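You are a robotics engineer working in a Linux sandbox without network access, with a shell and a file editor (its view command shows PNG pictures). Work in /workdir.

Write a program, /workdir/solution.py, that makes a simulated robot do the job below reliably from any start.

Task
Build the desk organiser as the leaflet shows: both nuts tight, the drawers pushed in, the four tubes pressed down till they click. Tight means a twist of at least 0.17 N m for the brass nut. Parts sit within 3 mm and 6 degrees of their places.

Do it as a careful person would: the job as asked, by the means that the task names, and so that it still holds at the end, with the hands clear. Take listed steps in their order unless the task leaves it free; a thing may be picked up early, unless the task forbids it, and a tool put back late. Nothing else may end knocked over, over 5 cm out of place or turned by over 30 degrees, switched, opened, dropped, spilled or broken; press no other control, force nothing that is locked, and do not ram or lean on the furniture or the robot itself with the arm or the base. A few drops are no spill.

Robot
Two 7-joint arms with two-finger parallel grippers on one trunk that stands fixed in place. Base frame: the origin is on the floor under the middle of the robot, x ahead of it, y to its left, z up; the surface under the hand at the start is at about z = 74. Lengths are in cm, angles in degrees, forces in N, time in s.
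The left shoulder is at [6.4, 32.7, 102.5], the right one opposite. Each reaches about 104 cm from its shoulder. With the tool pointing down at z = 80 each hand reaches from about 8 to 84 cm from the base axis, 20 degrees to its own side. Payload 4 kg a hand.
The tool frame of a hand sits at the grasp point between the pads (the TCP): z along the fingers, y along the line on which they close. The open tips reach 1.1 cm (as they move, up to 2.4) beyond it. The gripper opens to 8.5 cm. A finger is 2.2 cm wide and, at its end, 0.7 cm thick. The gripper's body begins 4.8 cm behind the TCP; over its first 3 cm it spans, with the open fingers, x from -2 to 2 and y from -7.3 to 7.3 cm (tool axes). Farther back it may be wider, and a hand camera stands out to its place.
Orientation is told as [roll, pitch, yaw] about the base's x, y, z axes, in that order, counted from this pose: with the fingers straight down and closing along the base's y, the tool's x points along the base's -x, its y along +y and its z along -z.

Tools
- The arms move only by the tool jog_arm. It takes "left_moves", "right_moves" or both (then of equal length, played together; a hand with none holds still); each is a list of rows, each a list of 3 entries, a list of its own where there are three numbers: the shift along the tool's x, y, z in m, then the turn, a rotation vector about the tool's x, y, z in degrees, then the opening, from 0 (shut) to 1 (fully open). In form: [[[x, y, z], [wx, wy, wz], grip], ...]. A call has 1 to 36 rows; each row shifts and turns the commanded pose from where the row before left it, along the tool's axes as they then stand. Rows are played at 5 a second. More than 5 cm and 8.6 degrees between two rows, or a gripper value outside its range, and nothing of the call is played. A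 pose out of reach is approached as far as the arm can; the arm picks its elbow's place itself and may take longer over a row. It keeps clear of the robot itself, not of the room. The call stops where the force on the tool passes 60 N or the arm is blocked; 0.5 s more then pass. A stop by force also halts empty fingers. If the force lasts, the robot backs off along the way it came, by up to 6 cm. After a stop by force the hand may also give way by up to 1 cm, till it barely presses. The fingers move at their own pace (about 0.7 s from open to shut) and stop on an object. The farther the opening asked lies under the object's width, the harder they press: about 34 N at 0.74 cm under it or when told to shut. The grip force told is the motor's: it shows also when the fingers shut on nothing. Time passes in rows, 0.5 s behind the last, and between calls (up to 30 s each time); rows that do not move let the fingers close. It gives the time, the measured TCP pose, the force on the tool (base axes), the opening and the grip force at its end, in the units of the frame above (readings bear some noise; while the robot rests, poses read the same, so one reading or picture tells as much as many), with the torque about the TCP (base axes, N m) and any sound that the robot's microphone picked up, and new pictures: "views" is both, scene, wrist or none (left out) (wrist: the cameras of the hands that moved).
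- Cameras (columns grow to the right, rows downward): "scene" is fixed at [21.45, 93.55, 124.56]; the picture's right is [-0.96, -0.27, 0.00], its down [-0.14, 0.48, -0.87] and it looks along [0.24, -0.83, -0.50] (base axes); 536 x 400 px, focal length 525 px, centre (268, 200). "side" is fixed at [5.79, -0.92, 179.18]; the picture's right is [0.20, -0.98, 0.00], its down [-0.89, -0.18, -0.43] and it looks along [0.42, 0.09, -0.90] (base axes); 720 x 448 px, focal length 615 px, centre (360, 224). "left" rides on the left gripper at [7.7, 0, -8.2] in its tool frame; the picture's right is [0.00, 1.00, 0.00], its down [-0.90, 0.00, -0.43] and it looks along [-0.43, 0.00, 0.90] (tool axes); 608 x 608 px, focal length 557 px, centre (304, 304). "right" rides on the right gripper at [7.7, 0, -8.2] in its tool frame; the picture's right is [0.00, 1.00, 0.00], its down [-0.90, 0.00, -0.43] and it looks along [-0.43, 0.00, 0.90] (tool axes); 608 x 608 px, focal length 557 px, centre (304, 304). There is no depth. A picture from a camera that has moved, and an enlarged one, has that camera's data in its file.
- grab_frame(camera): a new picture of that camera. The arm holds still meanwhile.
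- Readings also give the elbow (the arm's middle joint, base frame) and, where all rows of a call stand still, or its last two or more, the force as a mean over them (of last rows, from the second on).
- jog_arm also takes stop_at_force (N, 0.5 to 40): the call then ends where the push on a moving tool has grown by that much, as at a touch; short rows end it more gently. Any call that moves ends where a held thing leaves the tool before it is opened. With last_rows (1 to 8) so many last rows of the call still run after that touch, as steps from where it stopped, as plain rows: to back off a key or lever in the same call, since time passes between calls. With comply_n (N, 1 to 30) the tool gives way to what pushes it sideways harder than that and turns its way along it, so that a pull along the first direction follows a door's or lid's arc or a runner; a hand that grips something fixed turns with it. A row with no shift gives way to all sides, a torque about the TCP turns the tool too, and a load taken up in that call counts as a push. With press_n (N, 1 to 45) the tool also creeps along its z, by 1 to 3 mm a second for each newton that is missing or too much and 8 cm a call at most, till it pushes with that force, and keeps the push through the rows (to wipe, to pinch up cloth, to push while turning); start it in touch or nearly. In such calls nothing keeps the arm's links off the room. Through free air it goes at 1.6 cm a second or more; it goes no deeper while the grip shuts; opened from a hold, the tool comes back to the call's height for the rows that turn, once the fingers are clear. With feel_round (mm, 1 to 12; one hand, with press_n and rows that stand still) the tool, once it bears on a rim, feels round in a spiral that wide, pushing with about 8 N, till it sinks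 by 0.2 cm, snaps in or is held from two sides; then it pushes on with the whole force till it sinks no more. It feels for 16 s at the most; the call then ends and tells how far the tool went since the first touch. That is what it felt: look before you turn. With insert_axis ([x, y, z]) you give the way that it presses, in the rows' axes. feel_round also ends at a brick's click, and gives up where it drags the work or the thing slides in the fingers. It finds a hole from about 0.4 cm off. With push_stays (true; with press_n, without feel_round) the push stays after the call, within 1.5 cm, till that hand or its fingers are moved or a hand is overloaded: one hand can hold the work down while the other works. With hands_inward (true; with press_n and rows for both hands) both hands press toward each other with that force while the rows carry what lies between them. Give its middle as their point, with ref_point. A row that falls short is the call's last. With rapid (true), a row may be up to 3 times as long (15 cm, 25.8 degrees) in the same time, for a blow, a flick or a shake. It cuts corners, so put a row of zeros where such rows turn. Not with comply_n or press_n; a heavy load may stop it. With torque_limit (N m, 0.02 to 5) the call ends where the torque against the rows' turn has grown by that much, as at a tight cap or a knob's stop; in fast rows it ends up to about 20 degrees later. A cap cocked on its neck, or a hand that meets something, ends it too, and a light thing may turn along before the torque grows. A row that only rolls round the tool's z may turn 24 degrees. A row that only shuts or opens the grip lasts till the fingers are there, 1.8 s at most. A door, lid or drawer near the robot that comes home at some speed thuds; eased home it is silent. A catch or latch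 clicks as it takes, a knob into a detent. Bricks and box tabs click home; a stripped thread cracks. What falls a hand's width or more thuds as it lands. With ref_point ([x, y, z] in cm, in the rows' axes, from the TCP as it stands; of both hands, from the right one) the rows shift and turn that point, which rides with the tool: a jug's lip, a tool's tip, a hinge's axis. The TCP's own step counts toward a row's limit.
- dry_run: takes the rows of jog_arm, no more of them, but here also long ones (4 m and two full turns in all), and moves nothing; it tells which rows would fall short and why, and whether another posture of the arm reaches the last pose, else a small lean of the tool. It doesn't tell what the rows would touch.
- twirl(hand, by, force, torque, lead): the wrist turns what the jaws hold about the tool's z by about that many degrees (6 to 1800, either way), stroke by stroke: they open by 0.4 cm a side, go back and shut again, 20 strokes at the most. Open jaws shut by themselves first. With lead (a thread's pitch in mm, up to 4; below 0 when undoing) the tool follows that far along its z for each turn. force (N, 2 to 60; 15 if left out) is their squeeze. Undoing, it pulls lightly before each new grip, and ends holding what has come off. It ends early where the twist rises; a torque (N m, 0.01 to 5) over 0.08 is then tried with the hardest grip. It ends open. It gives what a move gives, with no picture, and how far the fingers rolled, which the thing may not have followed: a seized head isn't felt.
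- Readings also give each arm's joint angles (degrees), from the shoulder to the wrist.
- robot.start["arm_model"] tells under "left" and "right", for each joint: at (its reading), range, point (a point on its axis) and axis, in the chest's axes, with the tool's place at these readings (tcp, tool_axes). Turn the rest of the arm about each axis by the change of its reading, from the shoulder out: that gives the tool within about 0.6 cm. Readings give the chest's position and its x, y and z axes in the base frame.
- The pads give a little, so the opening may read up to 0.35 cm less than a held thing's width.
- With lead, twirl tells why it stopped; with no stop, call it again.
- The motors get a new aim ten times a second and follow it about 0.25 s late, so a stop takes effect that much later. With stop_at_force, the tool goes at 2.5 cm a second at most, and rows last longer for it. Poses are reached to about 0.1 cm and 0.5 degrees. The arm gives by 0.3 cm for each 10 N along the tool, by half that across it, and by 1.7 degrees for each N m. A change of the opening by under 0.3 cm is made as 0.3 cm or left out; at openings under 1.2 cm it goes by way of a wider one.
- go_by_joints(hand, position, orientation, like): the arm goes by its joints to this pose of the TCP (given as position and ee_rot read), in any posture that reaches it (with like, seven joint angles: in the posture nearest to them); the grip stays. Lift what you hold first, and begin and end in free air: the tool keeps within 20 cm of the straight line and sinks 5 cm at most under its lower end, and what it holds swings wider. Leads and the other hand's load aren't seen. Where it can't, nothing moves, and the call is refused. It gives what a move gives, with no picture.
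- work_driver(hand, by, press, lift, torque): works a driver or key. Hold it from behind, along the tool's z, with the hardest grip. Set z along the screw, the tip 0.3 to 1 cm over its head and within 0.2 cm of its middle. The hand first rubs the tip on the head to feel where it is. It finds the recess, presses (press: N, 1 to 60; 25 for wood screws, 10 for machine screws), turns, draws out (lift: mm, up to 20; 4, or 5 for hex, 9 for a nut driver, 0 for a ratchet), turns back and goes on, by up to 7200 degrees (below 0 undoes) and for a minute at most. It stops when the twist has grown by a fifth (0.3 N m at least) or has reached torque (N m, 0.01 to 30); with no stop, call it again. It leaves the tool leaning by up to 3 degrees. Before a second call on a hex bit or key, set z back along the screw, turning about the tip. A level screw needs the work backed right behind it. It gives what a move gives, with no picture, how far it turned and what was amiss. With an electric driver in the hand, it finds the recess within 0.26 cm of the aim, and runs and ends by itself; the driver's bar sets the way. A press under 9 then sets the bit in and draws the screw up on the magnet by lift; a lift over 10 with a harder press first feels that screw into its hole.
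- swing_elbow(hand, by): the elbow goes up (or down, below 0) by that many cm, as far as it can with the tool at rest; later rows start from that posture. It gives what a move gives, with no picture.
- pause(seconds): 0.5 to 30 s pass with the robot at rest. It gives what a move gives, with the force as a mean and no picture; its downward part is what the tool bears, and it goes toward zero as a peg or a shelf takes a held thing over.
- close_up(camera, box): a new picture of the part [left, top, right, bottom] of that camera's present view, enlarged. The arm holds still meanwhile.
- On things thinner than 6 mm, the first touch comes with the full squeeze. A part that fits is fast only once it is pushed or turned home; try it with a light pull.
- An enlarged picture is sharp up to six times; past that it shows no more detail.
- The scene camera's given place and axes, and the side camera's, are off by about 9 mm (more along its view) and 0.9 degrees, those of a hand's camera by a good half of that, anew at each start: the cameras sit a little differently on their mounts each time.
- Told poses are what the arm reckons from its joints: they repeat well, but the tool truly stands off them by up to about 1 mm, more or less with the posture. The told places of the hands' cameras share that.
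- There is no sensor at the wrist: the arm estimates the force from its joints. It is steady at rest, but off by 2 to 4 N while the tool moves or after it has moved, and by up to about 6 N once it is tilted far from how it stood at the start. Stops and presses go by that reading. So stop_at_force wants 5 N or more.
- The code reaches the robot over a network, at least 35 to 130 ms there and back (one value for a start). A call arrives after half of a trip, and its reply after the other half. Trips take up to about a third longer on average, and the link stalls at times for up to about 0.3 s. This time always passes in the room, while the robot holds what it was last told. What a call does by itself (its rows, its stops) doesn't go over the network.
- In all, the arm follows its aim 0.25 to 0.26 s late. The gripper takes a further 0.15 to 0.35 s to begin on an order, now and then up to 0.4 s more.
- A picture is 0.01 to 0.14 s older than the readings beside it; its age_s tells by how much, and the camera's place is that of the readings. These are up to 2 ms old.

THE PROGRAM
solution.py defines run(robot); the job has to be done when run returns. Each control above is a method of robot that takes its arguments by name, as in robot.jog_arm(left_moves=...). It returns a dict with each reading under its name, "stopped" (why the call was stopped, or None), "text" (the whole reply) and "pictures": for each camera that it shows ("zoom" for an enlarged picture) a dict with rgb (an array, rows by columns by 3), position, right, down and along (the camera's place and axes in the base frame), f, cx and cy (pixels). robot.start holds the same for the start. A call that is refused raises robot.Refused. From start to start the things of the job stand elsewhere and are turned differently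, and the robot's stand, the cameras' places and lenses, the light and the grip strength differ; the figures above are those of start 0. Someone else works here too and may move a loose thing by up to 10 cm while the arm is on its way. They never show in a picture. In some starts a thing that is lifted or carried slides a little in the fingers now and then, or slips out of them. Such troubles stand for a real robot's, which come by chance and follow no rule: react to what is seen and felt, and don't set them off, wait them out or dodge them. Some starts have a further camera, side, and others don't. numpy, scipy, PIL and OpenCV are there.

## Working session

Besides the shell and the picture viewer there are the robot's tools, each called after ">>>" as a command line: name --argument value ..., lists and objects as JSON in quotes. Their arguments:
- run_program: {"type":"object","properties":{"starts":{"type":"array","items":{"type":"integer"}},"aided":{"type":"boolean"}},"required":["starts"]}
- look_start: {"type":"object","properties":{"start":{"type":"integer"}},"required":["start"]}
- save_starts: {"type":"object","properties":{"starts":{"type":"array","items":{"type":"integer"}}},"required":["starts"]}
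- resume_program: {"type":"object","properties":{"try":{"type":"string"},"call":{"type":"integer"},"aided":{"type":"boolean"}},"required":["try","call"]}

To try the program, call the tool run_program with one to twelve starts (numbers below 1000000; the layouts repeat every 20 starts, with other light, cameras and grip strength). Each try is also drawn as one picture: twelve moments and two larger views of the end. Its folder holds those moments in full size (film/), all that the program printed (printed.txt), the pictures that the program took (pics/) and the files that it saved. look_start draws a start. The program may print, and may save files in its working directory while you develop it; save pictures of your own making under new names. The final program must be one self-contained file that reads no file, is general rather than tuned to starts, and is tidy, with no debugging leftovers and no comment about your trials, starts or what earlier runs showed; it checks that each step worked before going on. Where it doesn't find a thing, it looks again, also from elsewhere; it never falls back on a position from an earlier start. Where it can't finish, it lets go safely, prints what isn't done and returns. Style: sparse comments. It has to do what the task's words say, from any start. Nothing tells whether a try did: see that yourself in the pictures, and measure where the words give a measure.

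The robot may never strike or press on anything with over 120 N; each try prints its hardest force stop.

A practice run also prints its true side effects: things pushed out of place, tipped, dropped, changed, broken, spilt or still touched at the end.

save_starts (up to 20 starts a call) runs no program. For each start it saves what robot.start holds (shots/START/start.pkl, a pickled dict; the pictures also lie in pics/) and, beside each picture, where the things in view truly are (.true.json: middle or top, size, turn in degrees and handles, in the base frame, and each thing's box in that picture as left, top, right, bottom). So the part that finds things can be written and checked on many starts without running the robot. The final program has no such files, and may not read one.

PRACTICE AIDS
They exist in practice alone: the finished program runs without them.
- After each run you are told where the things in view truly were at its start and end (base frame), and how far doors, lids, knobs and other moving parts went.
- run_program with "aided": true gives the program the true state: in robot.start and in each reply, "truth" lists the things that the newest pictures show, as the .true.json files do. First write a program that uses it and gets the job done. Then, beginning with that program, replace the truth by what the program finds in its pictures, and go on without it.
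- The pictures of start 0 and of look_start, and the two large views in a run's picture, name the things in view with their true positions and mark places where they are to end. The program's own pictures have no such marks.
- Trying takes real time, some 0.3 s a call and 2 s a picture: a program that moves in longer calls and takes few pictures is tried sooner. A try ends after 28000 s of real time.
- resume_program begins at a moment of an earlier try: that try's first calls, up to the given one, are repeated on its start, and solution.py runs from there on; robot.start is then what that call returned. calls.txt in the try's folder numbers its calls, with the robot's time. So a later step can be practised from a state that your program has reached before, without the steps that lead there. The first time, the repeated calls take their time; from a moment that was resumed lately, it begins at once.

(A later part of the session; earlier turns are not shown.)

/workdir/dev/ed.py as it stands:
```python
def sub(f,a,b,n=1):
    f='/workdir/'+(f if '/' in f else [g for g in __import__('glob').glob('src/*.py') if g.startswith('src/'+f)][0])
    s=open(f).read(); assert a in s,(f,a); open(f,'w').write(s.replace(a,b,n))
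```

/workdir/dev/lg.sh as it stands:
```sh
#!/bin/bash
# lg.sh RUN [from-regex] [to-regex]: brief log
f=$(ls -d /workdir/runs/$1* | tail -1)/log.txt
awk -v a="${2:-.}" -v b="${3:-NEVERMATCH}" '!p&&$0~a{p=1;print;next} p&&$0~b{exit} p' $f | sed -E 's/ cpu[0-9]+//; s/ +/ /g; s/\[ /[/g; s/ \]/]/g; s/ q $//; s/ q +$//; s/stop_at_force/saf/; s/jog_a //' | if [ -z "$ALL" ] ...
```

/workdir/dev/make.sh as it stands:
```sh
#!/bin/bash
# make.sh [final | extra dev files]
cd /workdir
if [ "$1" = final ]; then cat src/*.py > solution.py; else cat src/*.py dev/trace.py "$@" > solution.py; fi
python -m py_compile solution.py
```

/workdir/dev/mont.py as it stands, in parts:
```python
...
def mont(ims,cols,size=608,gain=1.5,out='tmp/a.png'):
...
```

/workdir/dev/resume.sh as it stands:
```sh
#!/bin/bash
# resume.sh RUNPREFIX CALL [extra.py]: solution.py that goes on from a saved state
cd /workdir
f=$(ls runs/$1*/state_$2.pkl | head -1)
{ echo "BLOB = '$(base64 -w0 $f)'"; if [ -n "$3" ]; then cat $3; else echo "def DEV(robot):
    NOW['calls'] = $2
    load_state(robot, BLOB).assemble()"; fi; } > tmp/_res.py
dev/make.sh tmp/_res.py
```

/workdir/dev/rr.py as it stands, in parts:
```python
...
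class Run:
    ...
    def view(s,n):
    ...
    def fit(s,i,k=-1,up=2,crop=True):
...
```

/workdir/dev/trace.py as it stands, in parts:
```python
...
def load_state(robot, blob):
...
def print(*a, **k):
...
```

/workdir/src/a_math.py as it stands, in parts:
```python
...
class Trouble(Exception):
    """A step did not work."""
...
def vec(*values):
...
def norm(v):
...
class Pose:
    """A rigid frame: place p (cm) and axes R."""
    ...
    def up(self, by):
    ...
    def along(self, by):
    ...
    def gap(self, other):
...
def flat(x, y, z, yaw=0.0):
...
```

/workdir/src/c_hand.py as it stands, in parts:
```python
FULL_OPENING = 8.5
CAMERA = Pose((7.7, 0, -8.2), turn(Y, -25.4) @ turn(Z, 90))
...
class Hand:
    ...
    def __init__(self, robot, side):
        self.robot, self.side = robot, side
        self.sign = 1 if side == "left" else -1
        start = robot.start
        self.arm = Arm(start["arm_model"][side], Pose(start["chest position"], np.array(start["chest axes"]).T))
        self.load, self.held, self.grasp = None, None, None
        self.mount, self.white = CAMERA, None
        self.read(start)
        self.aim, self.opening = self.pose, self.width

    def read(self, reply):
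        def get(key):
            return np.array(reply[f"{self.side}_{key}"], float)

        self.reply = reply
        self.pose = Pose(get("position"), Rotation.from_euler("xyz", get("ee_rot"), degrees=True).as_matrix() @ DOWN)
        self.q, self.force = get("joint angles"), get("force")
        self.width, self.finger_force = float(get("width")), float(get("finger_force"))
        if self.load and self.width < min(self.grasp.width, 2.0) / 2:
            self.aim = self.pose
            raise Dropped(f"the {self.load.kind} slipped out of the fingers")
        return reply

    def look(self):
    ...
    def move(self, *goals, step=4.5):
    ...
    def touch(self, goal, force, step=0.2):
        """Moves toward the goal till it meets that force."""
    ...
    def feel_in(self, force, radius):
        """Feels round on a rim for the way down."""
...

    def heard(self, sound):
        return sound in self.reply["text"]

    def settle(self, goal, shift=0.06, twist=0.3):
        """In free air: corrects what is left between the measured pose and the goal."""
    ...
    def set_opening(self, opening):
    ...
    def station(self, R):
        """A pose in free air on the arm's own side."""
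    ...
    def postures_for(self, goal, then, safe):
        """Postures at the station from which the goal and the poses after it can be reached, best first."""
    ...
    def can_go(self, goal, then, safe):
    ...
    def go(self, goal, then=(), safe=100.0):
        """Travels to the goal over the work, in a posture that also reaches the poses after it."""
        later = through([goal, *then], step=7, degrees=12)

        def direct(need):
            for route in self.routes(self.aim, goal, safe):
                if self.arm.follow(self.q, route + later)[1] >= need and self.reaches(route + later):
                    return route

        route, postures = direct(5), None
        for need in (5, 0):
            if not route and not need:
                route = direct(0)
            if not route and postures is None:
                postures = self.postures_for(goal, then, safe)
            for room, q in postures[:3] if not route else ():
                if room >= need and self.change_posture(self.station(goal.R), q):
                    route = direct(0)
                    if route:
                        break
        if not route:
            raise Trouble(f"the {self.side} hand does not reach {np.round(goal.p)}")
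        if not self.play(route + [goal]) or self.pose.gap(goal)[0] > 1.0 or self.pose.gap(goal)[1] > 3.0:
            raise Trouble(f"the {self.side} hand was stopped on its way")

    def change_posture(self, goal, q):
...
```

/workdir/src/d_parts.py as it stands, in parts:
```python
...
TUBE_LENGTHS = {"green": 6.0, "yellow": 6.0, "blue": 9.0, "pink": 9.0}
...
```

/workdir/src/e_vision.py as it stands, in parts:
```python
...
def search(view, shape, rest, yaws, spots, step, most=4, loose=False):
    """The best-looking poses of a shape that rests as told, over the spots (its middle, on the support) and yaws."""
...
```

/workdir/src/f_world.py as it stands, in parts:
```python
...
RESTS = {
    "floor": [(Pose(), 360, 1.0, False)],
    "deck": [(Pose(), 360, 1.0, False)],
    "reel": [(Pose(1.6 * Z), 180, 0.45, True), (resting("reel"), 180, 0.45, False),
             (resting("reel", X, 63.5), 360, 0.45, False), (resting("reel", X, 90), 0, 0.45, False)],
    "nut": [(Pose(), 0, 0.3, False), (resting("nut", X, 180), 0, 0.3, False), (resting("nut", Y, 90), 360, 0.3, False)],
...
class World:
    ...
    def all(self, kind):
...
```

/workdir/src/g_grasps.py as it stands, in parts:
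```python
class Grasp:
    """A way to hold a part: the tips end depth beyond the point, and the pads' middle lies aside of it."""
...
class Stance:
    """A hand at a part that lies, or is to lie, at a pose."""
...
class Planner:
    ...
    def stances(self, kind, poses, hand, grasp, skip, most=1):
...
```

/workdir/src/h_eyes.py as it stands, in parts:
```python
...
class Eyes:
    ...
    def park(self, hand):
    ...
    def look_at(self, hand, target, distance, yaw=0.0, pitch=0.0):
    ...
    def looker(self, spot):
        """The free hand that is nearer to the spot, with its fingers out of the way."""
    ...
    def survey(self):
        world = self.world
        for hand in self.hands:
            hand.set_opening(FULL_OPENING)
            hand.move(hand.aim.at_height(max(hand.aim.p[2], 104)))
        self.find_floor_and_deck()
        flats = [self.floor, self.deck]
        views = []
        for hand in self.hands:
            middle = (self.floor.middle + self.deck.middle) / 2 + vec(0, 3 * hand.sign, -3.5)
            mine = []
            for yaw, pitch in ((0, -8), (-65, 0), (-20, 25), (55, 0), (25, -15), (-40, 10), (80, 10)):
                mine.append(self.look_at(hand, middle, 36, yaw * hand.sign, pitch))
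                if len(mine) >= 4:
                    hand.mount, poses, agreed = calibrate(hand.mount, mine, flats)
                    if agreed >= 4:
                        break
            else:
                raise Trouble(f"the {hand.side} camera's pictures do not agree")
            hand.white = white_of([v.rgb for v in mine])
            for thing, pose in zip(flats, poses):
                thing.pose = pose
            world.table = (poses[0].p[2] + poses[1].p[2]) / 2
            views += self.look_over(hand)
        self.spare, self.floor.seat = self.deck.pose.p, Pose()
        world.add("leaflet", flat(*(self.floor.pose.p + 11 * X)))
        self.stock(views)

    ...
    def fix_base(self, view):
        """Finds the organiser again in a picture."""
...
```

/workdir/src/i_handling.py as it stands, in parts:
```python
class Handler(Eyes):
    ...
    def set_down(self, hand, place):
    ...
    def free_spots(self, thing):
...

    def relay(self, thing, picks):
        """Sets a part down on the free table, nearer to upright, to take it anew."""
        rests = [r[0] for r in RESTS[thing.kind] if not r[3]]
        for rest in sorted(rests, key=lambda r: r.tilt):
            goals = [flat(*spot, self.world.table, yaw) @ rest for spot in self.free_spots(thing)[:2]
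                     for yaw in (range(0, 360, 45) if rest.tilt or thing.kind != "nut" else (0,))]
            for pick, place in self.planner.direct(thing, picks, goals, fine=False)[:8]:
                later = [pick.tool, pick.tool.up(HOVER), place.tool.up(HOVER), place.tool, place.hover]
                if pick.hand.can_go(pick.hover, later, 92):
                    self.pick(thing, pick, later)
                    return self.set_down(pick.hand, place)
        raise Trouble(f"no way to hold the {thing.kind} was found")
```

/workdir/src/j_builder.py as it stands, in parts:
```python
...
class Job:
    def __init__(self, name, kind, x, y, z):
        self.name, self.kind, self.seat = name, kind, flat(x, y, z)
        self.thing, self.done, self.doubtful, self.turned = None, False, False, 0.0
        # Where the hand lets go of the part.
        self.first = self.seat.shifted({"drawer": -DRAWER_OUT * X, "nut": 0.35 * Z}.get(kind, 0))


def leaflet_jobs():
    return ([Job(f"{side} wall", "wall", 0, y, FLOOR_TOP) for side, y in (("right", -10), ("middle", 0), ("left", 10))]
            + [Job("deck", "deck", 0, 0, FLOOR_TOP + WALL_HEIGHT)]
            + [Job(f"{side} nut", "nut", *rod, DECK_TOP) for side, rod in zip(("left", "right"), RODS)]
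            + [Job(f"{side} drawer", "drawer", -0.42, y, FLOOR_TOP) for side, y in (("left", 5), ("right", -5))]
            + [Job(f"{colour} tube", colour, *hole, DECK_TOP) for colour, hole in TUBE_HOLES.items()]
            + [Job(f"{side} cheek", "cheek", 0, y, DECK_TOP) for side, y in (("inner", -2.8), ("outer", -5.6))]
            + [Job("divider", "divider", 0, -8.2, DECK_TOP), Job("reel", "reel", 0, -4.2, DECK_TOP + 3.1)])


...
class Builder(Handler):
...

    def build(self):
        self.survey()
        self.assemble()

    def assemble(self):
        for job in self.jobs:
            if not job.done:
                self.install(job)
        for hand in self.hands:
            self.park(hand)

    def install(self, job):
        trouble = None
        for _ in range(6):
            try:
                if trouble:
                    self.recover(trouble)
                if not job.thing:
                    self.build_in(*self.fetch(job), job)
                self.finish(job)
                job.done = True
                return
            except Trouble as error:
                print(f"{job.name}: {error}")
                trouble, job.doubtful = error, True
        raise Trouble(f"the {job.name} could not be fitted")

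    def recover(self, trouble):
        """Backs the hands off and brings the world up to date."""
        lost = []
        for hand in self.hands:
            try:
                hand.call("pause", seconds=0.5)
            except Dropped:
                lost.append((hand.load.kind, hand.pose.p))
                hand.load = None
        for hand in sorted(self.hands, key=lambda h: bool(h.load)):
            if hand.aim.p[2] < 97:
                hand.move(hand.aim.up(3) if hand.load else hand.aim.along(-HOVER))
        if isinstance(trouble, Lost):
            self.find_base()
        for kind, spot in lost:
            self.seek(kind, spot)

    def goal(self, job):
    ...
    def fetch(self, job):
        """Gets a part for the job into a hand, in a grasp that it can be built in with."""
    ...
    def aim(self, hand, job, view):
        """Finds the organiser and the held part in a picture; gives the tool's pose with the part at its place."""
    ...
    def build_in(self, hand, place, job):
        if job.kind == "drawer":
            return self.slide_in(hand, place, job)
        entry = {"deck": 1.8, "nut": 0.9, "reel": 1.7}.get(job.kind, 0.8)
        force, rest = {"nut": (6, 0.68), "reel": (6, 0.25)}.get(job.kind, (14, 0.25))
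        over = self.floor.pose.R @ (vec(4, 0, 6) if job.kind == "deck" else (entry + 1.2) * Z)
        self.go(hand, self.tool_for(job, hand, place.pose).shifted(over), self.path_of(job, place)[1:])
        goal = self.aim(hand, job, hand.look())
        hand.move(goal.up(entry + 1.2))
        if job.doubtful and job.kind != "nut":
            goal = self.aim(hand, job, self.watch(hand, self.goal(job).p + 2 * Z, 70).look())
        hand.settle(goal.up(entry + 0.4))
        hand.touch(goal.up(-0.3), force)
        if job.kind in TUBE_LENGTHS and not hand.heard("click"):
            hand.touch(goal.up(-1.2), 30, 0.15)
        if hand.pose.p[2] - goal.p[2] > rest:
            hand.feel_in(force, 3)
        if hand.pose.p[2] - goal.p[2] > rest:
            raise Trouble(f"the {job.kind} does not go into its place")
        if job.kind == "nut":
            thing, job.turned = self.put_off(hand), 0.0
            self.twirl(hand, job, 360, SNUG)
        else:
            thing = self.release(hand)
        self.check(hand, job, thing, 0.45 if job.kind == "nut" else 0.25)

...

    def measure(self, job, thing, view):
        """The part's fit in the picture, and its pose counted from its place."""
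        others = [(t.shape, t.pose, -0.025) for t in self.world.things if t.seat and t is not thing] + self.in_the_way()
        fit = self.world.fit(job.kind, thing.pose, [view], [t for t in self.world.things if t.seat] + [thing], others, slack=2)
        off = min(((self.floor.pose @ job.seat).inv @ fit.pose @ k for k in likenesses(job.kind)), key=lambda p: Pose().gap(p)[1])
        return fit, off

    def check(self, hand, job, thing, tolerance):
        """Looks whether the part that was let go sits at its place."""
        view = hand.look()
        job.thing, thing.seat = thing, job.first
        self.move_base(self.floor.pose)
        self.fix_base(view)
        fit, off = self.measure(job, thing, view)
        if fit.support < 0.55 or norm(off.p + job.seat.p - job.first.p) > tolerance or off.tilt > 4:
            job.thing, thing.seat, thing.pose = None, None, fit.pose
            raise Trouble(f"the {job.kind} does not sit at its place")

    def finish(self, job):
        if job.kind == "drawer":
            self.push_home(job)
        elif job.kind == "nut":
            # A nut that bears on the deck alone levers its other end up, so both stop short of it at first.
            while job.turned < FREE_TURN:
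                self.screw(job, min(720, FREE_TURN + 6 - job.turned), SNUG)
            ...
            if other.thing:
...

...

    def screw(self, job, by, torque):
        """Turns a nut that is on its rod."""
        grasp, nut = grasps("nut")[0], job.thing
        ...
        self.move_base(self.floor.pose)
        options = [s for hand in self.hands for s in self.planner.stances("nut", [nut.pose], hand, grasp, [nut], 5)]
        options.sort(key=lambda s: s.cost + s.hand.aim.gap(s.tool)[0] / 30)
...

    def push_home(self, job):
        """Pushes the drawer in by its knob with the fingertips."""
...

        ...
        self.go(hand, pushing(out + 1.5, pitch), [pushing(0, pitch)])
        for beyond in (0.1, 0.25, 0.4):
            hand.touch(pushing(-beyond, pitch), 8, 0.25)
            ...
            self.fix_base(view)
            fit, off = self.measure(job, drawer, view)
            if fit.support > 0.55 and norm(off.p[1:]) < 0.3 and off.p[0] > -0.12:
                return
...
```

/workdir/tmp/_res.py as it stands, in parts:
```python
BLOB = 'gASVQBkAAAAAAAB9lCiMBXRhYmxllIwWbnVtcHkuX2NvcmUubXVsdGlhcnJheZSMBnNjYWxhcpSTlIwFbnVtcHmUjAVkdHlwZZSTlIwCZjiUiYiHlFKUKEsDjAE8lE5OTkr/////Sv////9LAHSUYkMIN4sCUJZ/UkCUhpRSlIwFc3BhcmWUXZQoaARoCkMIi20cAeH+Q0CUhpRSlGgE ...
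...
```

```bash
cd /workdir && cat dev/mont.py | head -12; python - <<'EOF'
exec(open('dev/rr.py').read())
R=Run('013')
mont([('v4',R.view(4).rgb),R.fit(6),('v8',R.view(8).rgb),R.fit(13,up=3)],2,600,1.2)
EOF
```

```text
import pickle,sys,numpy as np,cv2
def mont(ims,cols,size=608,gain=1.5,out='tmp/a.png'):
    rows=(len(ims)+cols-1)//cols
    W=np.zeros((rows*size,cols*size,3),np.uint8)
    for i,(tag,im) in enumerate(ims):
        im=np.clip(im.astype(float)*gain,0,255).astype(np.uint8)
        s=size/max(im.shape[:2]); im=cv2.resize(im,None,fx=s,fy=s,interpolation=cv2.INTER_AREA) if s!=1 else im.copy()
        cv2.putText(im,str(tag),(5,20),0,.6,(255,0,255),2)
        W[(i//cols)*size:(i//cols)*size+im.shape[0],(i%cols)*size:(i%cols)*size+im.shape[1]]=im
    cv2.imwrite(out,W[...,::-1])
```

View /workdir/tmp/a.png

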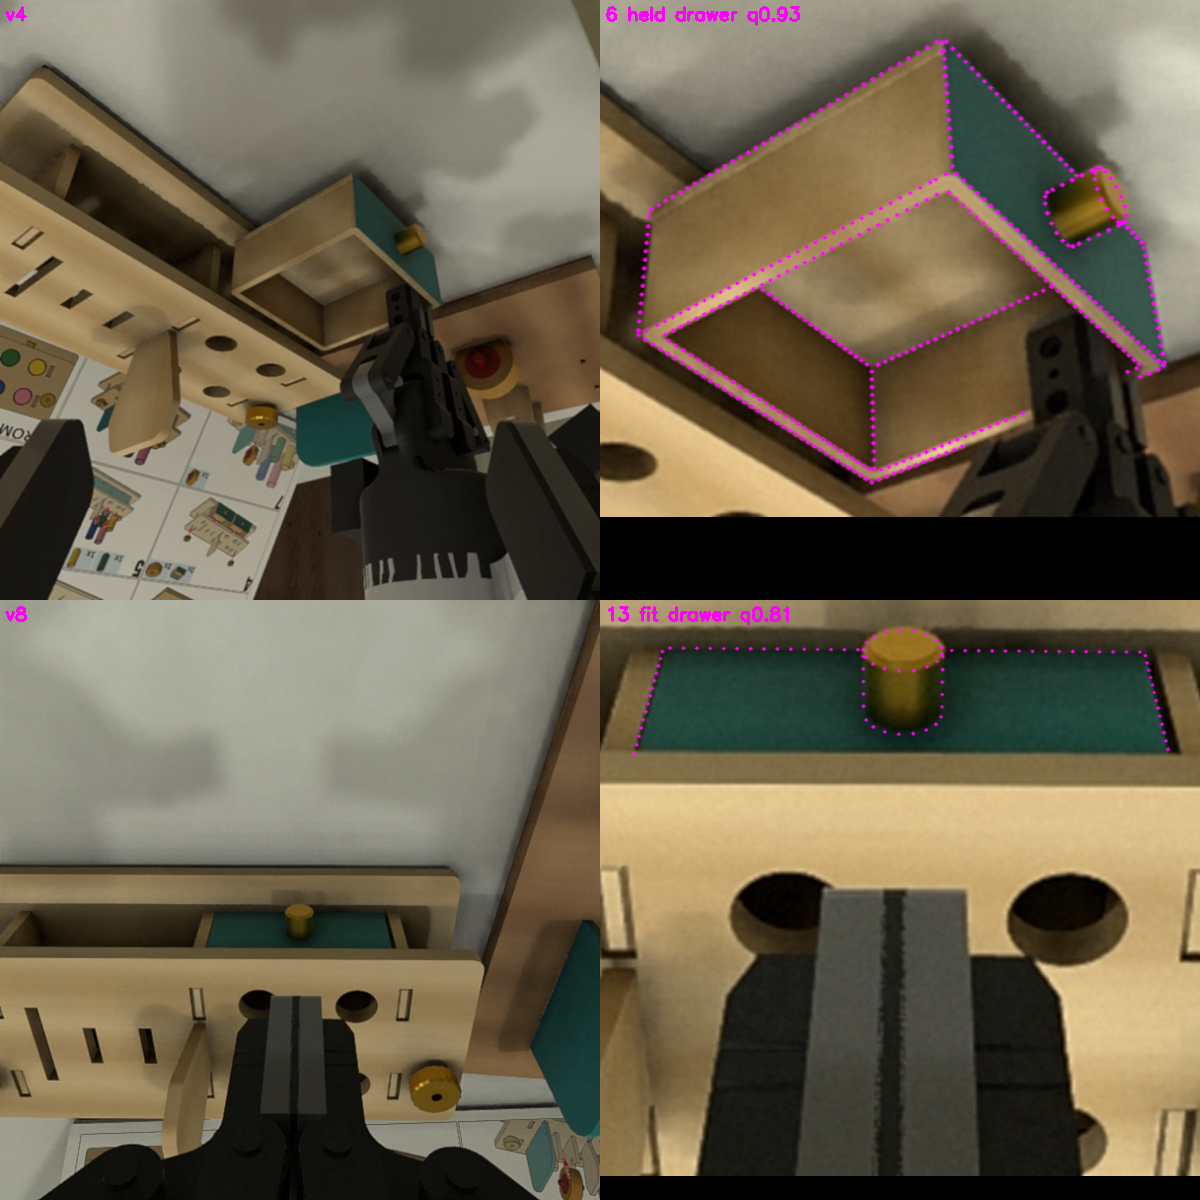

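```bash
cd /workdir && cat > tmp/e1.py <<'EOF'
exec(open('dev/ed.py').read())
sub('j','"drawer", -0.42, y','"drawer", -0.5, y')
sub('j','def measure(self, job, thing, view):','def measure(self, job, thing, view, slack=2.0):')
sub('j','others, slack=2)','others, slack=slack)')
sub('j','fit, off = self.measure(job, drawer, view)','fit, off = self.measure(job, drawer, view, 0.1)')
sub('j','off.p[0] > -0.12','off.p[0] > -0.15')
sub('j','for beyond in (0.1, 0.25, 0.4):','for beyond in (0.15, 0.3):')
EOF
python tmp/e1.py && dev/resume.sh 011 244 && echo ok
```

```text
ok
```

>>> resume_program --try "runs/011_start0" --call 244

```text
start 0: the program ran to its end; ended at 1137 s after 273 calls; force stops 0; side effects: none; picture: runs/014_start0/film.png
truly, at the start (base frame, cm): organiser floor middle [55.6, 11.0, 77.6], turned -90.0 degrees; handled deck middle [40.0, 11.0, 77.9], turned -90.0 degrees; side wall middle [58.4, 46.8, 77.4], turned -95.0 degrees; side wall middle [57.9, 42.3, 77.4], turned -95.0 degrees; side wall middle [57.5, 37.8, 77.4], turned -95.0 degrees; little drawer middle [43.4, -11.0, 77.2], turned -88.0 degrees; little drawer middle [37.8, -25.2, 77.2], turned -9.0 degrees; forked cheek middle [46.9, 47.8, 77.1], turned -95.0 degrees; forked cheek middle [46.5, 43.4, 77.1], turned -95.0 degrees; tape reel middle [44.7, 34.5, 76.9], turned -95.0 degrees; note divider middle [56.9, 31.3, 78.6], turned -95.0 degrees; brass nut middle [40.9, 50.7, 76.0], turned -67.0 degrees; brass nut middle [39.2, 38.5, 76.0], turned -10.0 degrees; pencil tube middle [58.5, -19.3, 79.4], turned 92.0 degrees; pencil tube middle [58.0, -8.1, 79.4], turned 92.0 degrees; pencil tube middle [53.6, -33.9, 75.5], turned 149.0 degrees
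truly, at the end (base frame, cm): organiser floor middle [55.9, 11.1, 77.6], turned -90.0 degrees; handled deck middle [56.7, 11.1, 83.4], turned -90.0 degrees; side wall middle [56.8, 21.1, 77.4], turned -90.0 degrees; side wall middle [56.7, 11.1, 77.4], turned -90.0 degrees; side wall middle [56.7, 1.1, 77.4], turned -90.0 degrees; little drawer middle [55.6, 16.0, 77.2], turned -90.0 degrees; little drawer middle [55.5, 6.2, 77.2], turned -90.0 degrees; forked cheek middle [56.7, 5.5, 82.2], turned -90.0 degrees; forked cheek middle [56.7, 8.3, 82.2], turned -90.0 degrees; tape reel middle [56.7, 6.9, 83.5], turned -91.0 degrees; note divider middle [56.7, 2.9, 83.7], turned -90.0 degrees; brass nut middle [58.7, -0.8, 81.1], turned -21.0 degrees; brass nut middle [58.7, 23.0, 81.1], turned -45.0 degrees; pencil tube middle [59.4, 18.8, 84.5], turned 92.0 degrees; pencil tube middle [59.4, 14.1, 84.5], turned 122.0 degrees; pencil tube middle [54.0, 18.8, 83.0], turned 29.0 degrees
```

```bash
cd /workdir && python dev/sm.py 014
```

```text
# 014_start0 
[0s c244] left drawer: pick(l y2 t0 c0.07) place(l y-0 t0 c0.00) J off[-4.62 -0.03 -0.02] [0.36 0.17 0.47] off[0.02 -0.05 0.] [0. 0. 0.17] 
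[817s c285] right drawer: pick(r y81 t0 c0.38) place(r y-0 t0 c0.02) off[-4.57 -0.07 -0.03] [-0.14 0.29 -0.58] off[0.03 -0.01 0.] [-0. -0. -0.27] 
[876s c326] green tube: pick(r y-45 t0 c0.13) place(r y-45 t0 c0.52) ['heard: snap'] off[0. -0.02 -0.01] [-0.14 -0.02 0.] 
[903s c346] yellow tube: pick(r y-31 t0 c0.07) PASS 919s REFUSED go_by_joints it found no way there; nothing moved 920s REFUSED go_by_joints it found no way there; nothing moved 921s REFUSED go_by_joints it found no way there; nothing moved J <37 fit yellow s0.98 c0.59 n87> <38 fit yellow s0.92 c0.64 n177> place(l y60 t28 c1.12) <40 base organiser s0.90 c0.56 n144> ['heard: snap'] <42 fit yellow s0.99 c0.65 n87> off[0.01 -0. 0.03] [0.01 0.01 -0.] 
[974s c392] blue tube: pick(l y15 t0 c0.10) place(l y45 t0 c0.13) ['heard: snap'] off[0.09 0.08 -0.05] [0.39 -0.36 0.] 
[999s c413] pink tube: pick(l y-45 t15 c0.58) place(l y-45 t15 c0.42) ['heard: snap'] off[-0.01 -0. 0.02] [-0.05 -0. 0.] 
[1025s c432] inner cheek: pick(l y-6 t0 c3.00) place(l y-0 t0 c5.90) off[0.04 0.01 -0.06] [0.06 -0.16 -0.17] 
[1051s c453] outer cheek: pick(l y-6 t1 c0.00) place(l y-0 t0 c1.33) off[0.03 -0. -0.05] [0.09 0.23 0.09] 
[1076s c473] divider: pick(l y-6 t0 c0.00) place(l y-0 t0 c1.00) off[0.07 -0.02 -0.13] [-0.11 0.22 -0.01] 
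[1102s c494] reel: pick(l y85 t0 c0.41) place(l y90 t0 c1.81) <75 held reel s0.90 c0.68 n127> off[0.03 -0.04 -0.01] [0.27 -0. -0.1] 1137s END
```

View /workdir/runs/014_start0/film.png

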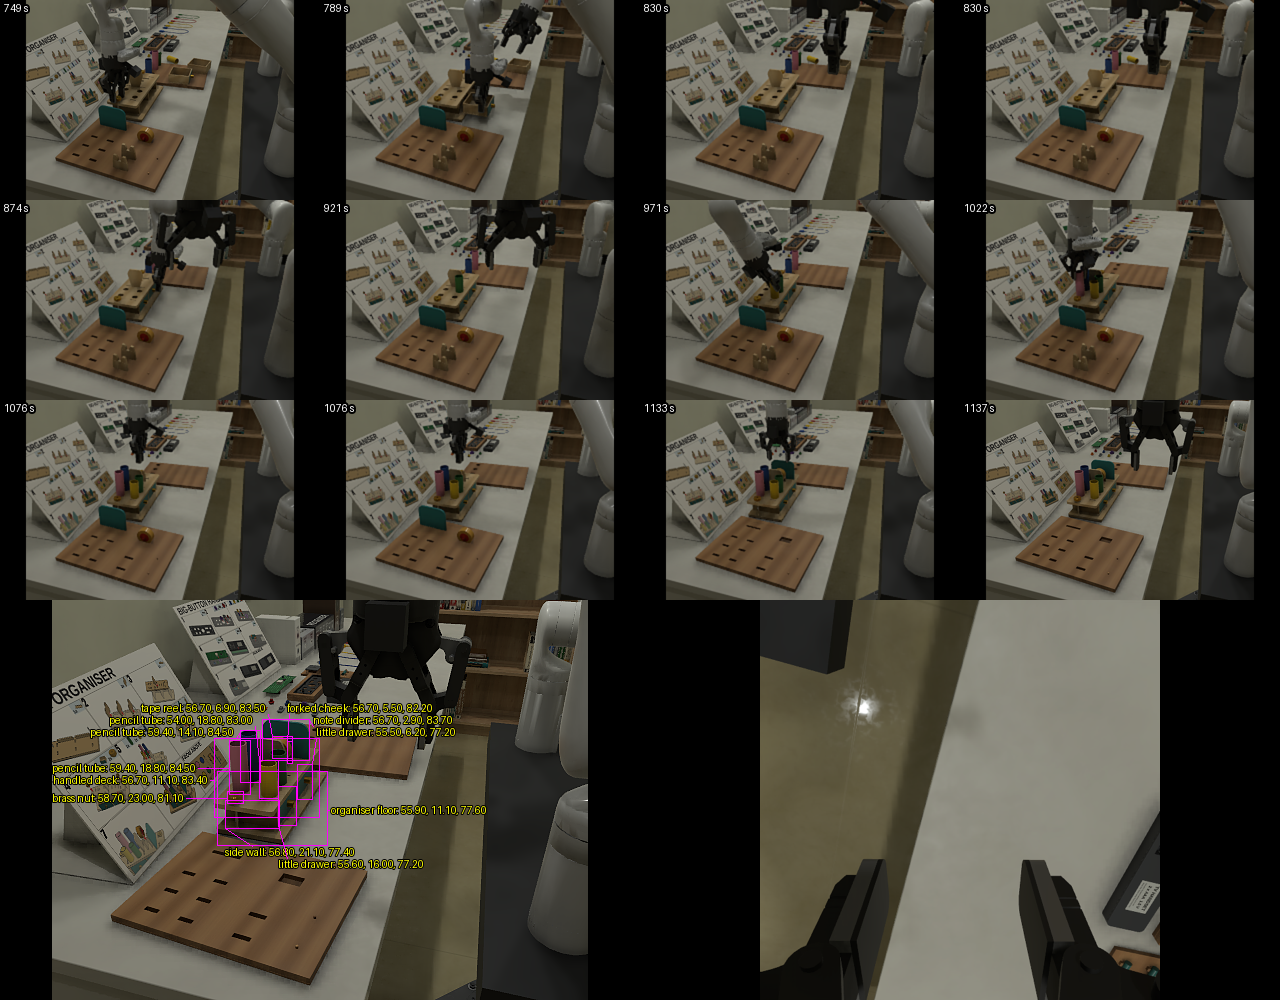

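```bash
cd /workdir && W=200 dev/lg.sh 014 'JOB green' 'JOB pink' | grep -v "FIT\|in tool" | cut -c1-260
```

```text
[876 c326] === JOB green tube
[876 c326] PICK green right tool [58.54 -25.01 81.04] yaw -45 tilt 0 pt [0. 0. 4.2] w 2.95 cost 0.13
[885 c334] ! r 6 {'saf': 8} [58.72 -24.87 80.91] [0.2 0. -45.] F [-1.1 -0.4 0.2] w 4.0 0.0
[888 c336] PLACE right tool [53.99 14.02 85.99] yaw -45 tilt 0 pt [0. 0. 4.2] w 2.95 cost 0.52
[892 c339] goal [54. 14.06 86.01]
[897 c342] ! r 8 {'saf': 14} [54.02 14.1 86.65] [0.2 -0.1 -45.4] F [0.1 0.1 0.6] w 2.95 33.4 q ['stopped in row 8 (right hand): FORCE']
[900 c343] ! r 13 {'saf': 30} [54.01 14.07 86.03] [0.2 -0.1 -45.5] F [-3.4 -3.5 16.6] w 2.95 34.2 q [34 64 -39 41 -145 -82 -104] ['heard: snap']
[903 c346] off green tube [0. -0.02 -0.01] [-0.14 -0.02 0.]
[903 c346] === JOB yellow tube
[903 c346] PICK yellow right tool [54.6 -34.69 76.88] yaw -31 tilt 0 pt [0. 0. 1.3] w 2.95 cost 0.07
[913 c354] ! r 6 {'saf': 8} [54.79 -34.49 76.92] [0. -0.1 -31.1] F [-0.8 -0.3 -0.1] w 4.57 0.0
[916 c356] PASS right tool [40.33 4.19 91.47] yaw -72 tilt 33 pt [0. 0. 1.3] w 2.95 cost 0.00 -> left tool [39.59 8.05 93.] yaw -52 tilt 33 pt [0. 0. 4.2] w 2.95 cost 0.00
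[919 c358] REFUSED go_by_joints it found no way there; nothing moved
[920 c360] REFUSED go_by_joints it found no way there; nothing moved
[921 c362] REFUSED go_by_joints it found no way there; nothing moved
[944 c368] go_by l 0 [40.03 19.35 107.99] [-19.8 -27.8 -52.] F [-0.2 -1.6 0.3] w 3.92 0.0 q [14 6 23 104 144 -78 75] 
[950 c376] ! l 6 {'saf': 8} [39.5 8.04 92.92] [-20. -27.7 -52.1] F [0.8 0. 0.5] w 3.92 0.1
[954 c379] PLACE left tool [54.37 19.35 85.84] yaw 60 tilt 28 pt [0. 0. 4.2] w 2.95 cost 1.12
[963 c384] goal [54.36 19.38 85.77]
[969 c388] ! l 8 {'saf': 14} [54.39 19.43 85.87] [0.1 27.9 59.7] F [-1.5 0. 7.2] w 2.99 33.8
[971 c389] ! l 7 {'saf': 30} [54.39 19.41 85.75] [0. 28. 59.6] F [-4.5 0.9 19.6] w 2.99 33.7 q ['heard: snap']
[974 c392] off yellow tube [0.01 -0. 0.03] [0.01 0.01 -0.]
[974 c392] === JOB blue tube
[974 c392] PICK blue left tool [57.96 -8.24 83.98] yaw 15 tilt 0 pt [0. 0. 7.2] w 2.95 cost 0.10
[982 c399] ! l 6 {'saf': 8} [58.01 -8.19 83.98] [0. 0. 15.1] F [-0.3 0.8 -1.5] w 3.96 0.0
[984 c401] PLACE left tool [59.4 14.07 88.96] yaw 45 tilt 0 pt [0. 0. 7.2] w 2.95 cost 0.13
[987 c404] goal [59.43 14.15 89.12]
[994 c409] ! l 8 {'saf': 14} [59.47 14.15 89.2] [-1. 0.2 44.9] F [-0.8 1.8 6.8] w 2.99 33.5
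[996 c410] ! l 7 {'saf': 30} [59.46 14.16 89.1] [-0.9 0.2 45.] F [-5. 3.3 19.5] w 2.99 33.4 q ['heard: snap']
[999 c413] off blue tube [0.09 0.08 -0.05] [0.39 -0.36 0.]
```

```bash
cd /workdir && ALL=1 W=200 dev/lg.sh 014 'PASS' 'JOB blue' | grep -v "in tool" | cut -c1-200
```

```text
[916 c356] PASS right tool [40.33 4.19 91.47] yaw -72 tilt 33 pt [0. 0. 1.3] w 2.95 cost 0.00 -> left tool [39.59 8.05 93.] yaw -52 tilt 33 pt [0. 0. 4.2] w 2.95 cost 0.00
[919 c357] r 10 [40.06 -25.98 107.95] [-0.1 -0.2 -31.2] F [-0.3 -0.8 -1.6] w 2.95 33.8 q [-41 13 -65 94 -168 -81 -56] 
[919 c358] REFUSED go_by_joints it found no way there; nothing moved
[920 c359] r 2 [40.12 -25.97 107.94] [0. -0.1 -31.1] F [-0.1 -0.4 -1.8] w 2.95 34.0
[920 c360] REFUSED go_by_joints it found no way there; nothing moved
[921 c361] r 2 [40.11 -25.97 107.95] [0. -0.1 -31.1] F [-0.3 -0.3 -1.8] w 2.95 33.7
[921 c362] REFUSED go_by_joints it found no way there; nothing moved
[924 c364] r 11 [40.34 4.27 91.48] [9.6 31.5 -72.2] F [-0.9 -0.9 -2.3] w 2.95 34.0 q [-5 38 -54 110 -171 -25 -119] 
[924 c365] look 24 right [40.34 4.27 91.48] y107.7 t147.3
[924 c365] FIT 36 held yellow [24] [40.67 3.97 89.59] y-90.3 t59.0 q0.80 s0.82 c0.90 n141 d[0.01 -0.02 -0.07 -0.28 -0.66 0.07]
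[926 c366] l 1 [29.97 45.74 106.07] [0.2 0.2 -65.1] F [-0.8 -0.6 -1.9] w 3.92 0.0
[928 c367] l 6 [39.97 25.74 107.99] [0.2 0.3 -65.1] F [0.6 1.6 -0.5] w 3.92 0.0
[944 c368] go_by l 0 [40.03 19.35 107.99] [-19.8 -27.8 -52.] F [-0.2 -1.6 0.3] w 3.92 0.0 q [14 6 23 104 144 -78 75] 
[946 c370] l 5 [39.5 14. 101.64] [-20. -27.8 -52.1] F [-1.6 -0.2 1.4] w 3.92 0.0
[947 c371] l 1 [39.54 11.79 98.29] [-20.1 -27.7 -52.] F [-0.6 -1.5 -0.3] w 3.92 0.1
[947 c372] look 25 left [39.54 11.79 98.29] y128.0 t146.1
[947 c372] FIT 37 fit yellow [25] [40.67 3.89 89.59] y-36.5 t58.8 q0.61 s0.98 c0.59 n87 d[0.03 -0.04 -0.07 0.18 0.04 0.]
[948 c373] l 1 [39.48 9.77 95.41] [-20. -27.7 -52.1] F [-0.8 -0.3 1.6] w 3.92 0.0
[948 c374] look 26 left [39.48 9.77 95.41] y128.0 t146.2
[948 c374] FIT 38 fit yellow [25, 26] [40.67 3.86 89.59] y-36.4 t59.0 q0.64 s0.92 c0.64 n177 d[0.01 -0.02 -0.02 0.01 -0.16 0.]
[949 c375] l 1 [39.48 9.49 95.11] [-20. -27.8 -52.1] F [0.5 -0.3 1.4] w 3.92 0.1
[950 c376] ! l 6 {'saf': 8} [39.5 8.04 92.92] [-20. -27.7 -52.1] F [0.8 0. 0.5] w 3.92 0.1
[952 c377] l 1 [39.55 8.06 92.94] [-19.9 -27.7 -51.5] F [1.3 0.6 0.] w 2.99 34.0
[953 c378] r 1 [40.32 4.2 91.5] [9.6 31.9 -72.2] F [0.1 -0.1 -2.6] w 4.57 0.1
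[954 c379] r 3 [40.4 -0.98 99.47] [9.8 31.9 -72.2] F [-0.1 -0.1 -3.] w 4.57 0.0
[954 c379] PLACE left tool [54.37 19.35 85.84] yaw 60 tilt 28 pt [0. 0. 4.2] w 2.95 cost 1.12
[958 c381] r 14 [30.17 -46. 106.] [0.1 0. -75.] F [0. 1.6 -1.1] w 4.57 0.0 q [-95 41 -117 107 -144 -94 -101] 
[963 c383] l 20 [54.32 19.32 87.89] [-0.1 28. 59.6] F [-0.4 -0.1 -0.1] w 2.99 33.9 q [26 51 48 80 126 -90 -29] 
[963 c384] look 27 left [54.32 19.32 87.89] y-120.4 t152.0
[963 c384] FIT 39 held yellow [27] [53.98 18.68 82.5] y59.6 t0.5 q0.78 s0.97 c0.76 n95 d[-0.06 -0.02 0.05 0.04 0.46 -0.03]
[963 c384] FIT 40 base organiser [27] [56.7 11.07 73.98] y-0.2 t0.1 q0.54 s0.90 c0.56 n144 d[-0.01 -0.01 -0.04 -0.03 0.08 0.11]
[963 c384] goal [54.36 19.38 85.77]
[964 c385] l 1 [54.28 19.42 87.83] [0.3 27.6 59.8] F [0.1 -0.3 0.6] w 2.99 33.8
[966 c386] l 3 [54.35 19.33 86.89] [-0.2 27.5 59.9] F [0.8 0.1 0.3] w 2.99 33.3
[967 c387] l 3 [54.35 19.43 86.99] [0.1 27.8 59.7] F [0.8 -0.5 -0.4] w 2.99 33.5
[969 c388] ! l 8 {'saf': 14} [54.39 19.43 85.87] [0.1 27.9 59.7] F [-1.5 0. 7.2] w 2.99 33.8
[971 c389] ! l 7 {'saf': 30} [54.39 19.41 85.75] [0. 28. 59.6] F [-4.5 0.9 19.6] w 2.99 33.7 q ['heard: snap']
[972 c390] l 1 [54.39 19.41 85.75] [0.1 28. 59.6] F [0.6 0.2 -0.3] w 3.96 0.1
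[974 c391] l 2 [55.93 22.02 90.38] [0.4 27.5 59.8] F [-1.4 -1.1 -0.2] w 3.96 0.0
[974 c392] look 28 left [55.93 22.02 90.38] y-120.2 t152.5
[974 c392] FIT 41 base organiser [28] [56.68 11.07 73.99] y-0.2 t0.1 q0.87 s0.95 c0.84 n302 d[-0.02 0. 0.01 -0.01 -0.01 -0.06]
[974 c392] FIT 42 fit yellow [28] [54.02 18.78 80.41] y-0.2 t0.1 q0.68 s0.99 c0.65 n87 d[0.01 -0. 0.03 0.01 0.01 -0.]
[974 c392] off yellow tube [0.01 -0. 0.03] [0.01 0.01 -0.]
```

```bash
cd /workdir && cat > tmp/e1.py <<'EOF'
exec(open('dev/ed.py').read())
sub('c','''        self.mount, self.white = CAMERA, None
''','''        self.mount, self.white, self.clicks = CAMERA, None, 0
''')
sub('c','''        self.reply = reply
''','''        self.clicks += bool(re.search("heard:.*(snap|click)", reply.get("text", "")))
''')
sub('c','''    def heard(self, sound):
        return sound in self.reply["text"]

''','')
s=open('src/c_hand.py').read()
a=s.index('        route, postures = direct(5), None'); b=s.index('        if not route:\n            raise')
s=s[:a]+'''        route, postures = direct(0 if self.load else 5), None
        for need in (5, 0):
            if not route and not need:
                route = direct(0)
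            if not route and postures is None:
                postures = self.postures_for(goal, then, safe)
            for q in [q for room, q in postures if (room >= 5) == bool(need)][:3] if not route else ():
                if not route and self.change_posture(self.station(goal.R), q):
                    route = direct(0)
'''+s[b:]
open('src/c_hand.py','w').write(s)
s=open('src/j_builder.py').read()
a=s.index('    def build(self)'); b=s.index('    def recover')
s=s[:a]+'''    def build(self):
        self.persist("survey", self.survey)
        self.assemble()

    def assemble(self):
        for _ in range(3):
            for job in self.jobs:
                if not job.done:
                    self.install(job)
            self.persist("last look", self.review)
            if all(job.done for job in self.jobs):
                break

    def install(self, job):
        def step():
            try:
                if not job.thing:
                    self.build_in(*self.fetch(job), job)
                self.finish(job)
                job.done = True
            finally:
                job.doubtful = not job.done

        self.persist(job.name, step)

    def persist(self, name, step):
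        trouble = None
        for _ in range(7):
            try:
                if trouble:
                    self.recover(trouble)
                return step()
            except (Trouble, self.robot.Refused) as error:
                print(f"{name}: {error}")
                trouble = error
        raise Trouble(f"{name}: given up")

    def leave(self):
        """Sets down what is still held and takes the hands clear."""
        def clear():
            for hand in self.hands:
                if hand.load:
                    self.put_away(hand)
            for hand in self.hands:
                self.park(hand)

        self.persist("clearing the hands", clear)

'''+s[b:]
s=s.replace('''        hand.touch(goal.up(-0.3), force)
        if job.kind in TUBE_LENGTHS and not hand.heard("click"):
            hand.touch(goal.up(-1.2), 30, 0.15)
        if hand.pose.p[2] - goal.p[2] > rest:
            hand.feel_in(force, 3)
        if hand.pose.p[2] - goal.p[2] > rest:
            raise Trouble(f"the {job.kind} does not go into its place")
''','''        clicks = hand.clicks
        hand.touch(goal.up(-0.3), force)
        if hand.pose.p[2] - goal.p[2] > rest and hand.clicks == clicks:
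            hand.feel_in(force, 3)
        if hand.pose.p[2] - goal.p[2] > rest and hand.clicks == clicks:
            raise Trouble(f"the {job.kind} does not go into its place")
        if job.kind in TUBE_LENGTHS and hand.clicks == clicks:
            hand.touch(hand.aim.up(-1.3), 30, 0.15)
        job.clicked = hand.clicks > clicks
''')
s=s.replace('''self.thing, self.done, self.doubtful, self.turned = None, False, False, 0.0''','''self.thing, self.turned = None, 0.0
        self.done = self.doubtful = self.clicked = False''')
s=s.replace('''        if fit.support < 0.55 or norm(off.p + job.seat.p - job.first.p) > tolerance or off.tilt > 4:''','''        if not job.clicked and (fit.support < 0.55 or norm(off.p + job.seat.p - job.first.p) > tolerance or off.tilt > 4):''')
s=s.replace('''        job.clicked = hand.clicks > clicks
''','''        job.clicked = job.kind in TUBE_LENGTHS and hand.clicks > clicks
''')
s=s.replace('''            self.push_home(job)
        elif''','''            self.push_home(job)
        elif job.kind in TUBE_LENGTHS and not job.clicked:
            self.press_down(job)
        elif''')
a=s.index('        options = [s for hand in self.hands for s in self.planner.stances("nut"'); b=s.index('        view = hand.look()\n        self.fix_base(view)\n        fit, off = self.measure(job, nut')
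s=s[:a]+'''        stance = self.come_to(job, grasp, rolls)
        hand = stance.hand
'''+s[b:]
s=s.replace('''    def screw(self, job, by, torque):''','''    def come_to(self, job, grasp, then):
        """Brings a hand over a part that is built in."""
        options = [s for hand in self.hands for s in self.planner.stances(job.kind, [job.thing.pose], hand, grasp, [job.thing], 5)]
        for stance in sorted(options, key=lambda s: s.cost + s.hand.aim.gap(s.tool)[0] / 30):
            later = [stance.tool, *then(stance.tool)]
            if stance.hand.can_go(stance.hover, later, 92):
                stance.hand.set_opening(grasp.opening)
                self.go(stance.hand, stance.tool.along(-3.5), later)
                return stance
        raise Trouble(f"no hand reaches the {job.name}")

    def press_down(self, job):
        """Presses on a tube's rim with the fingertips."""
        grasp = Grasp((0, 0, TUBE_LENGTHS[job.kind] + 0.5), Y, -Z, 0, 1.7, 0)
        stance = self.come_to(job, grasp, lambda tool: [tool.up(-2)])
        hand, clicks = stance.hand, stance.hand.clicks
        self.fix_base(hand.look())
        tool = Pose(job.thing.pose @ grasp.tool.p, stance.tool.R)
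        hand.move(tool)
        hand.touch(tool.up(-2), 35, 0.15)
        hand.move(tool.up(3))
        job.clicked = hand.clicks > clicks
        if not job.clicked:
            raise Trouble("no click was heard")

    def screw(self, job, by, torque):''')
a=s.index('\n\ndef run')
s=s[:a]+'''
    def review(self):
        """Looks whether the parts that only rest in the organiser are still at their places."""
        middle = self.floor.pose @ vec(-2, -2, 6)
        hand, amiss = self.looker(middle), [job for job in self.jobs if job.kind in ("drawer", "cheek", "divider", "reel")]
        for yaw in (0, 25, -25):
            view = self.look_at(hand, middle, 35, yaw)
            self.fix_base(view)
            for job in list(amiss):
                fit, off = self.measure(job, job.thing, view, 0.3)
                if fit.count < 20 or (fit.support > 0.5 and norm(off.p) < 0.3):
                    amiss.remove(job)
            if not amiss:
                return
        for job in amiss:
            print(f"{job.name}: no longer at its place")
            job.done = False
            if job.kind == "drawer":
                job.thing.seat = job.first
            else:
                self.world.things.remove(job.thing)
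                job.thing = None


def run(robot):
    builder = Builder(robot)
    for step in (builder.build, builder.leave):
        try:
            step()
        except Trouble as error:
            print(error)
    left = [job.name for job in builder.jobs if not job.done]
    print("Not done: " + ", ".join(left) if left else "The organiser is built.")
'''
open('src/j_builder.py','w').write(s)
s=open('src/i_handling.py').read()
a=s.index('    def relay(self')
s=s[:a]+'''    def layings(self, thing):
        """For each way to rest, from upright on, poses on the free table."""
        for rest in sorted((r[0] for r in RESTS[thing.kind] if not r[3]), key=lambda r: r.tilt):
            yield [flat(*spot, self.world.table, yaw) @ rest for spot in self.free_spots(thing)[:2]
                   for yaw in (range(0, 360, 45) if rest.tilt or thing.kind != "nut" else (0,))]

    def put_away(self, hand):
        """Sets the held part down, as it will rest if that can be reached, else as it is held."""
        thing = hand.load
        for goals in self.layings(thing):
            for place in self.planner.stances(thing.kind, goals, hand, hand.grasp, []):
                return self.set_down(hand, place)
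        pose = hand.aim @ hand.held
        low = (pose @ thing.shape.corners)[:, 2].min() - self.world.table
        spot = (self.free_spots(thing) + [self.spare[:2]])[0]
        self.set_down(hand, Stance(hand, hand.grasp, Pose((*spot, pose.p[2] - low), pose.R), 0))

    def relay(self, thing, picks):
        """Sets a part down on the free table, nearer to upright, to take it anew."""
        for goals in self.layings(thing):
'''+s[s.index('            for pick, place in self.planner.direct(thing, picks, goals, fine=False)'):]
open('src/i_handling.py','w').write(s)
sub('h','''        world = self.world
        for hand in self.hands:
            hand.set_opening(FULL_OPENING)''','''        world = self.world
        world.things.clear()
        for hand in self.hands:
            hand.set_opening(FULL_OPENING)''')
sub('dev/resume.sh','load_state(robot, BLOB).assemble()','b = load_state(robot, BLOB); b.assemble(); b.leave()')
EOF
python tmp/e1.py && dev/make.sh && echo ok
```

```text
ok
```

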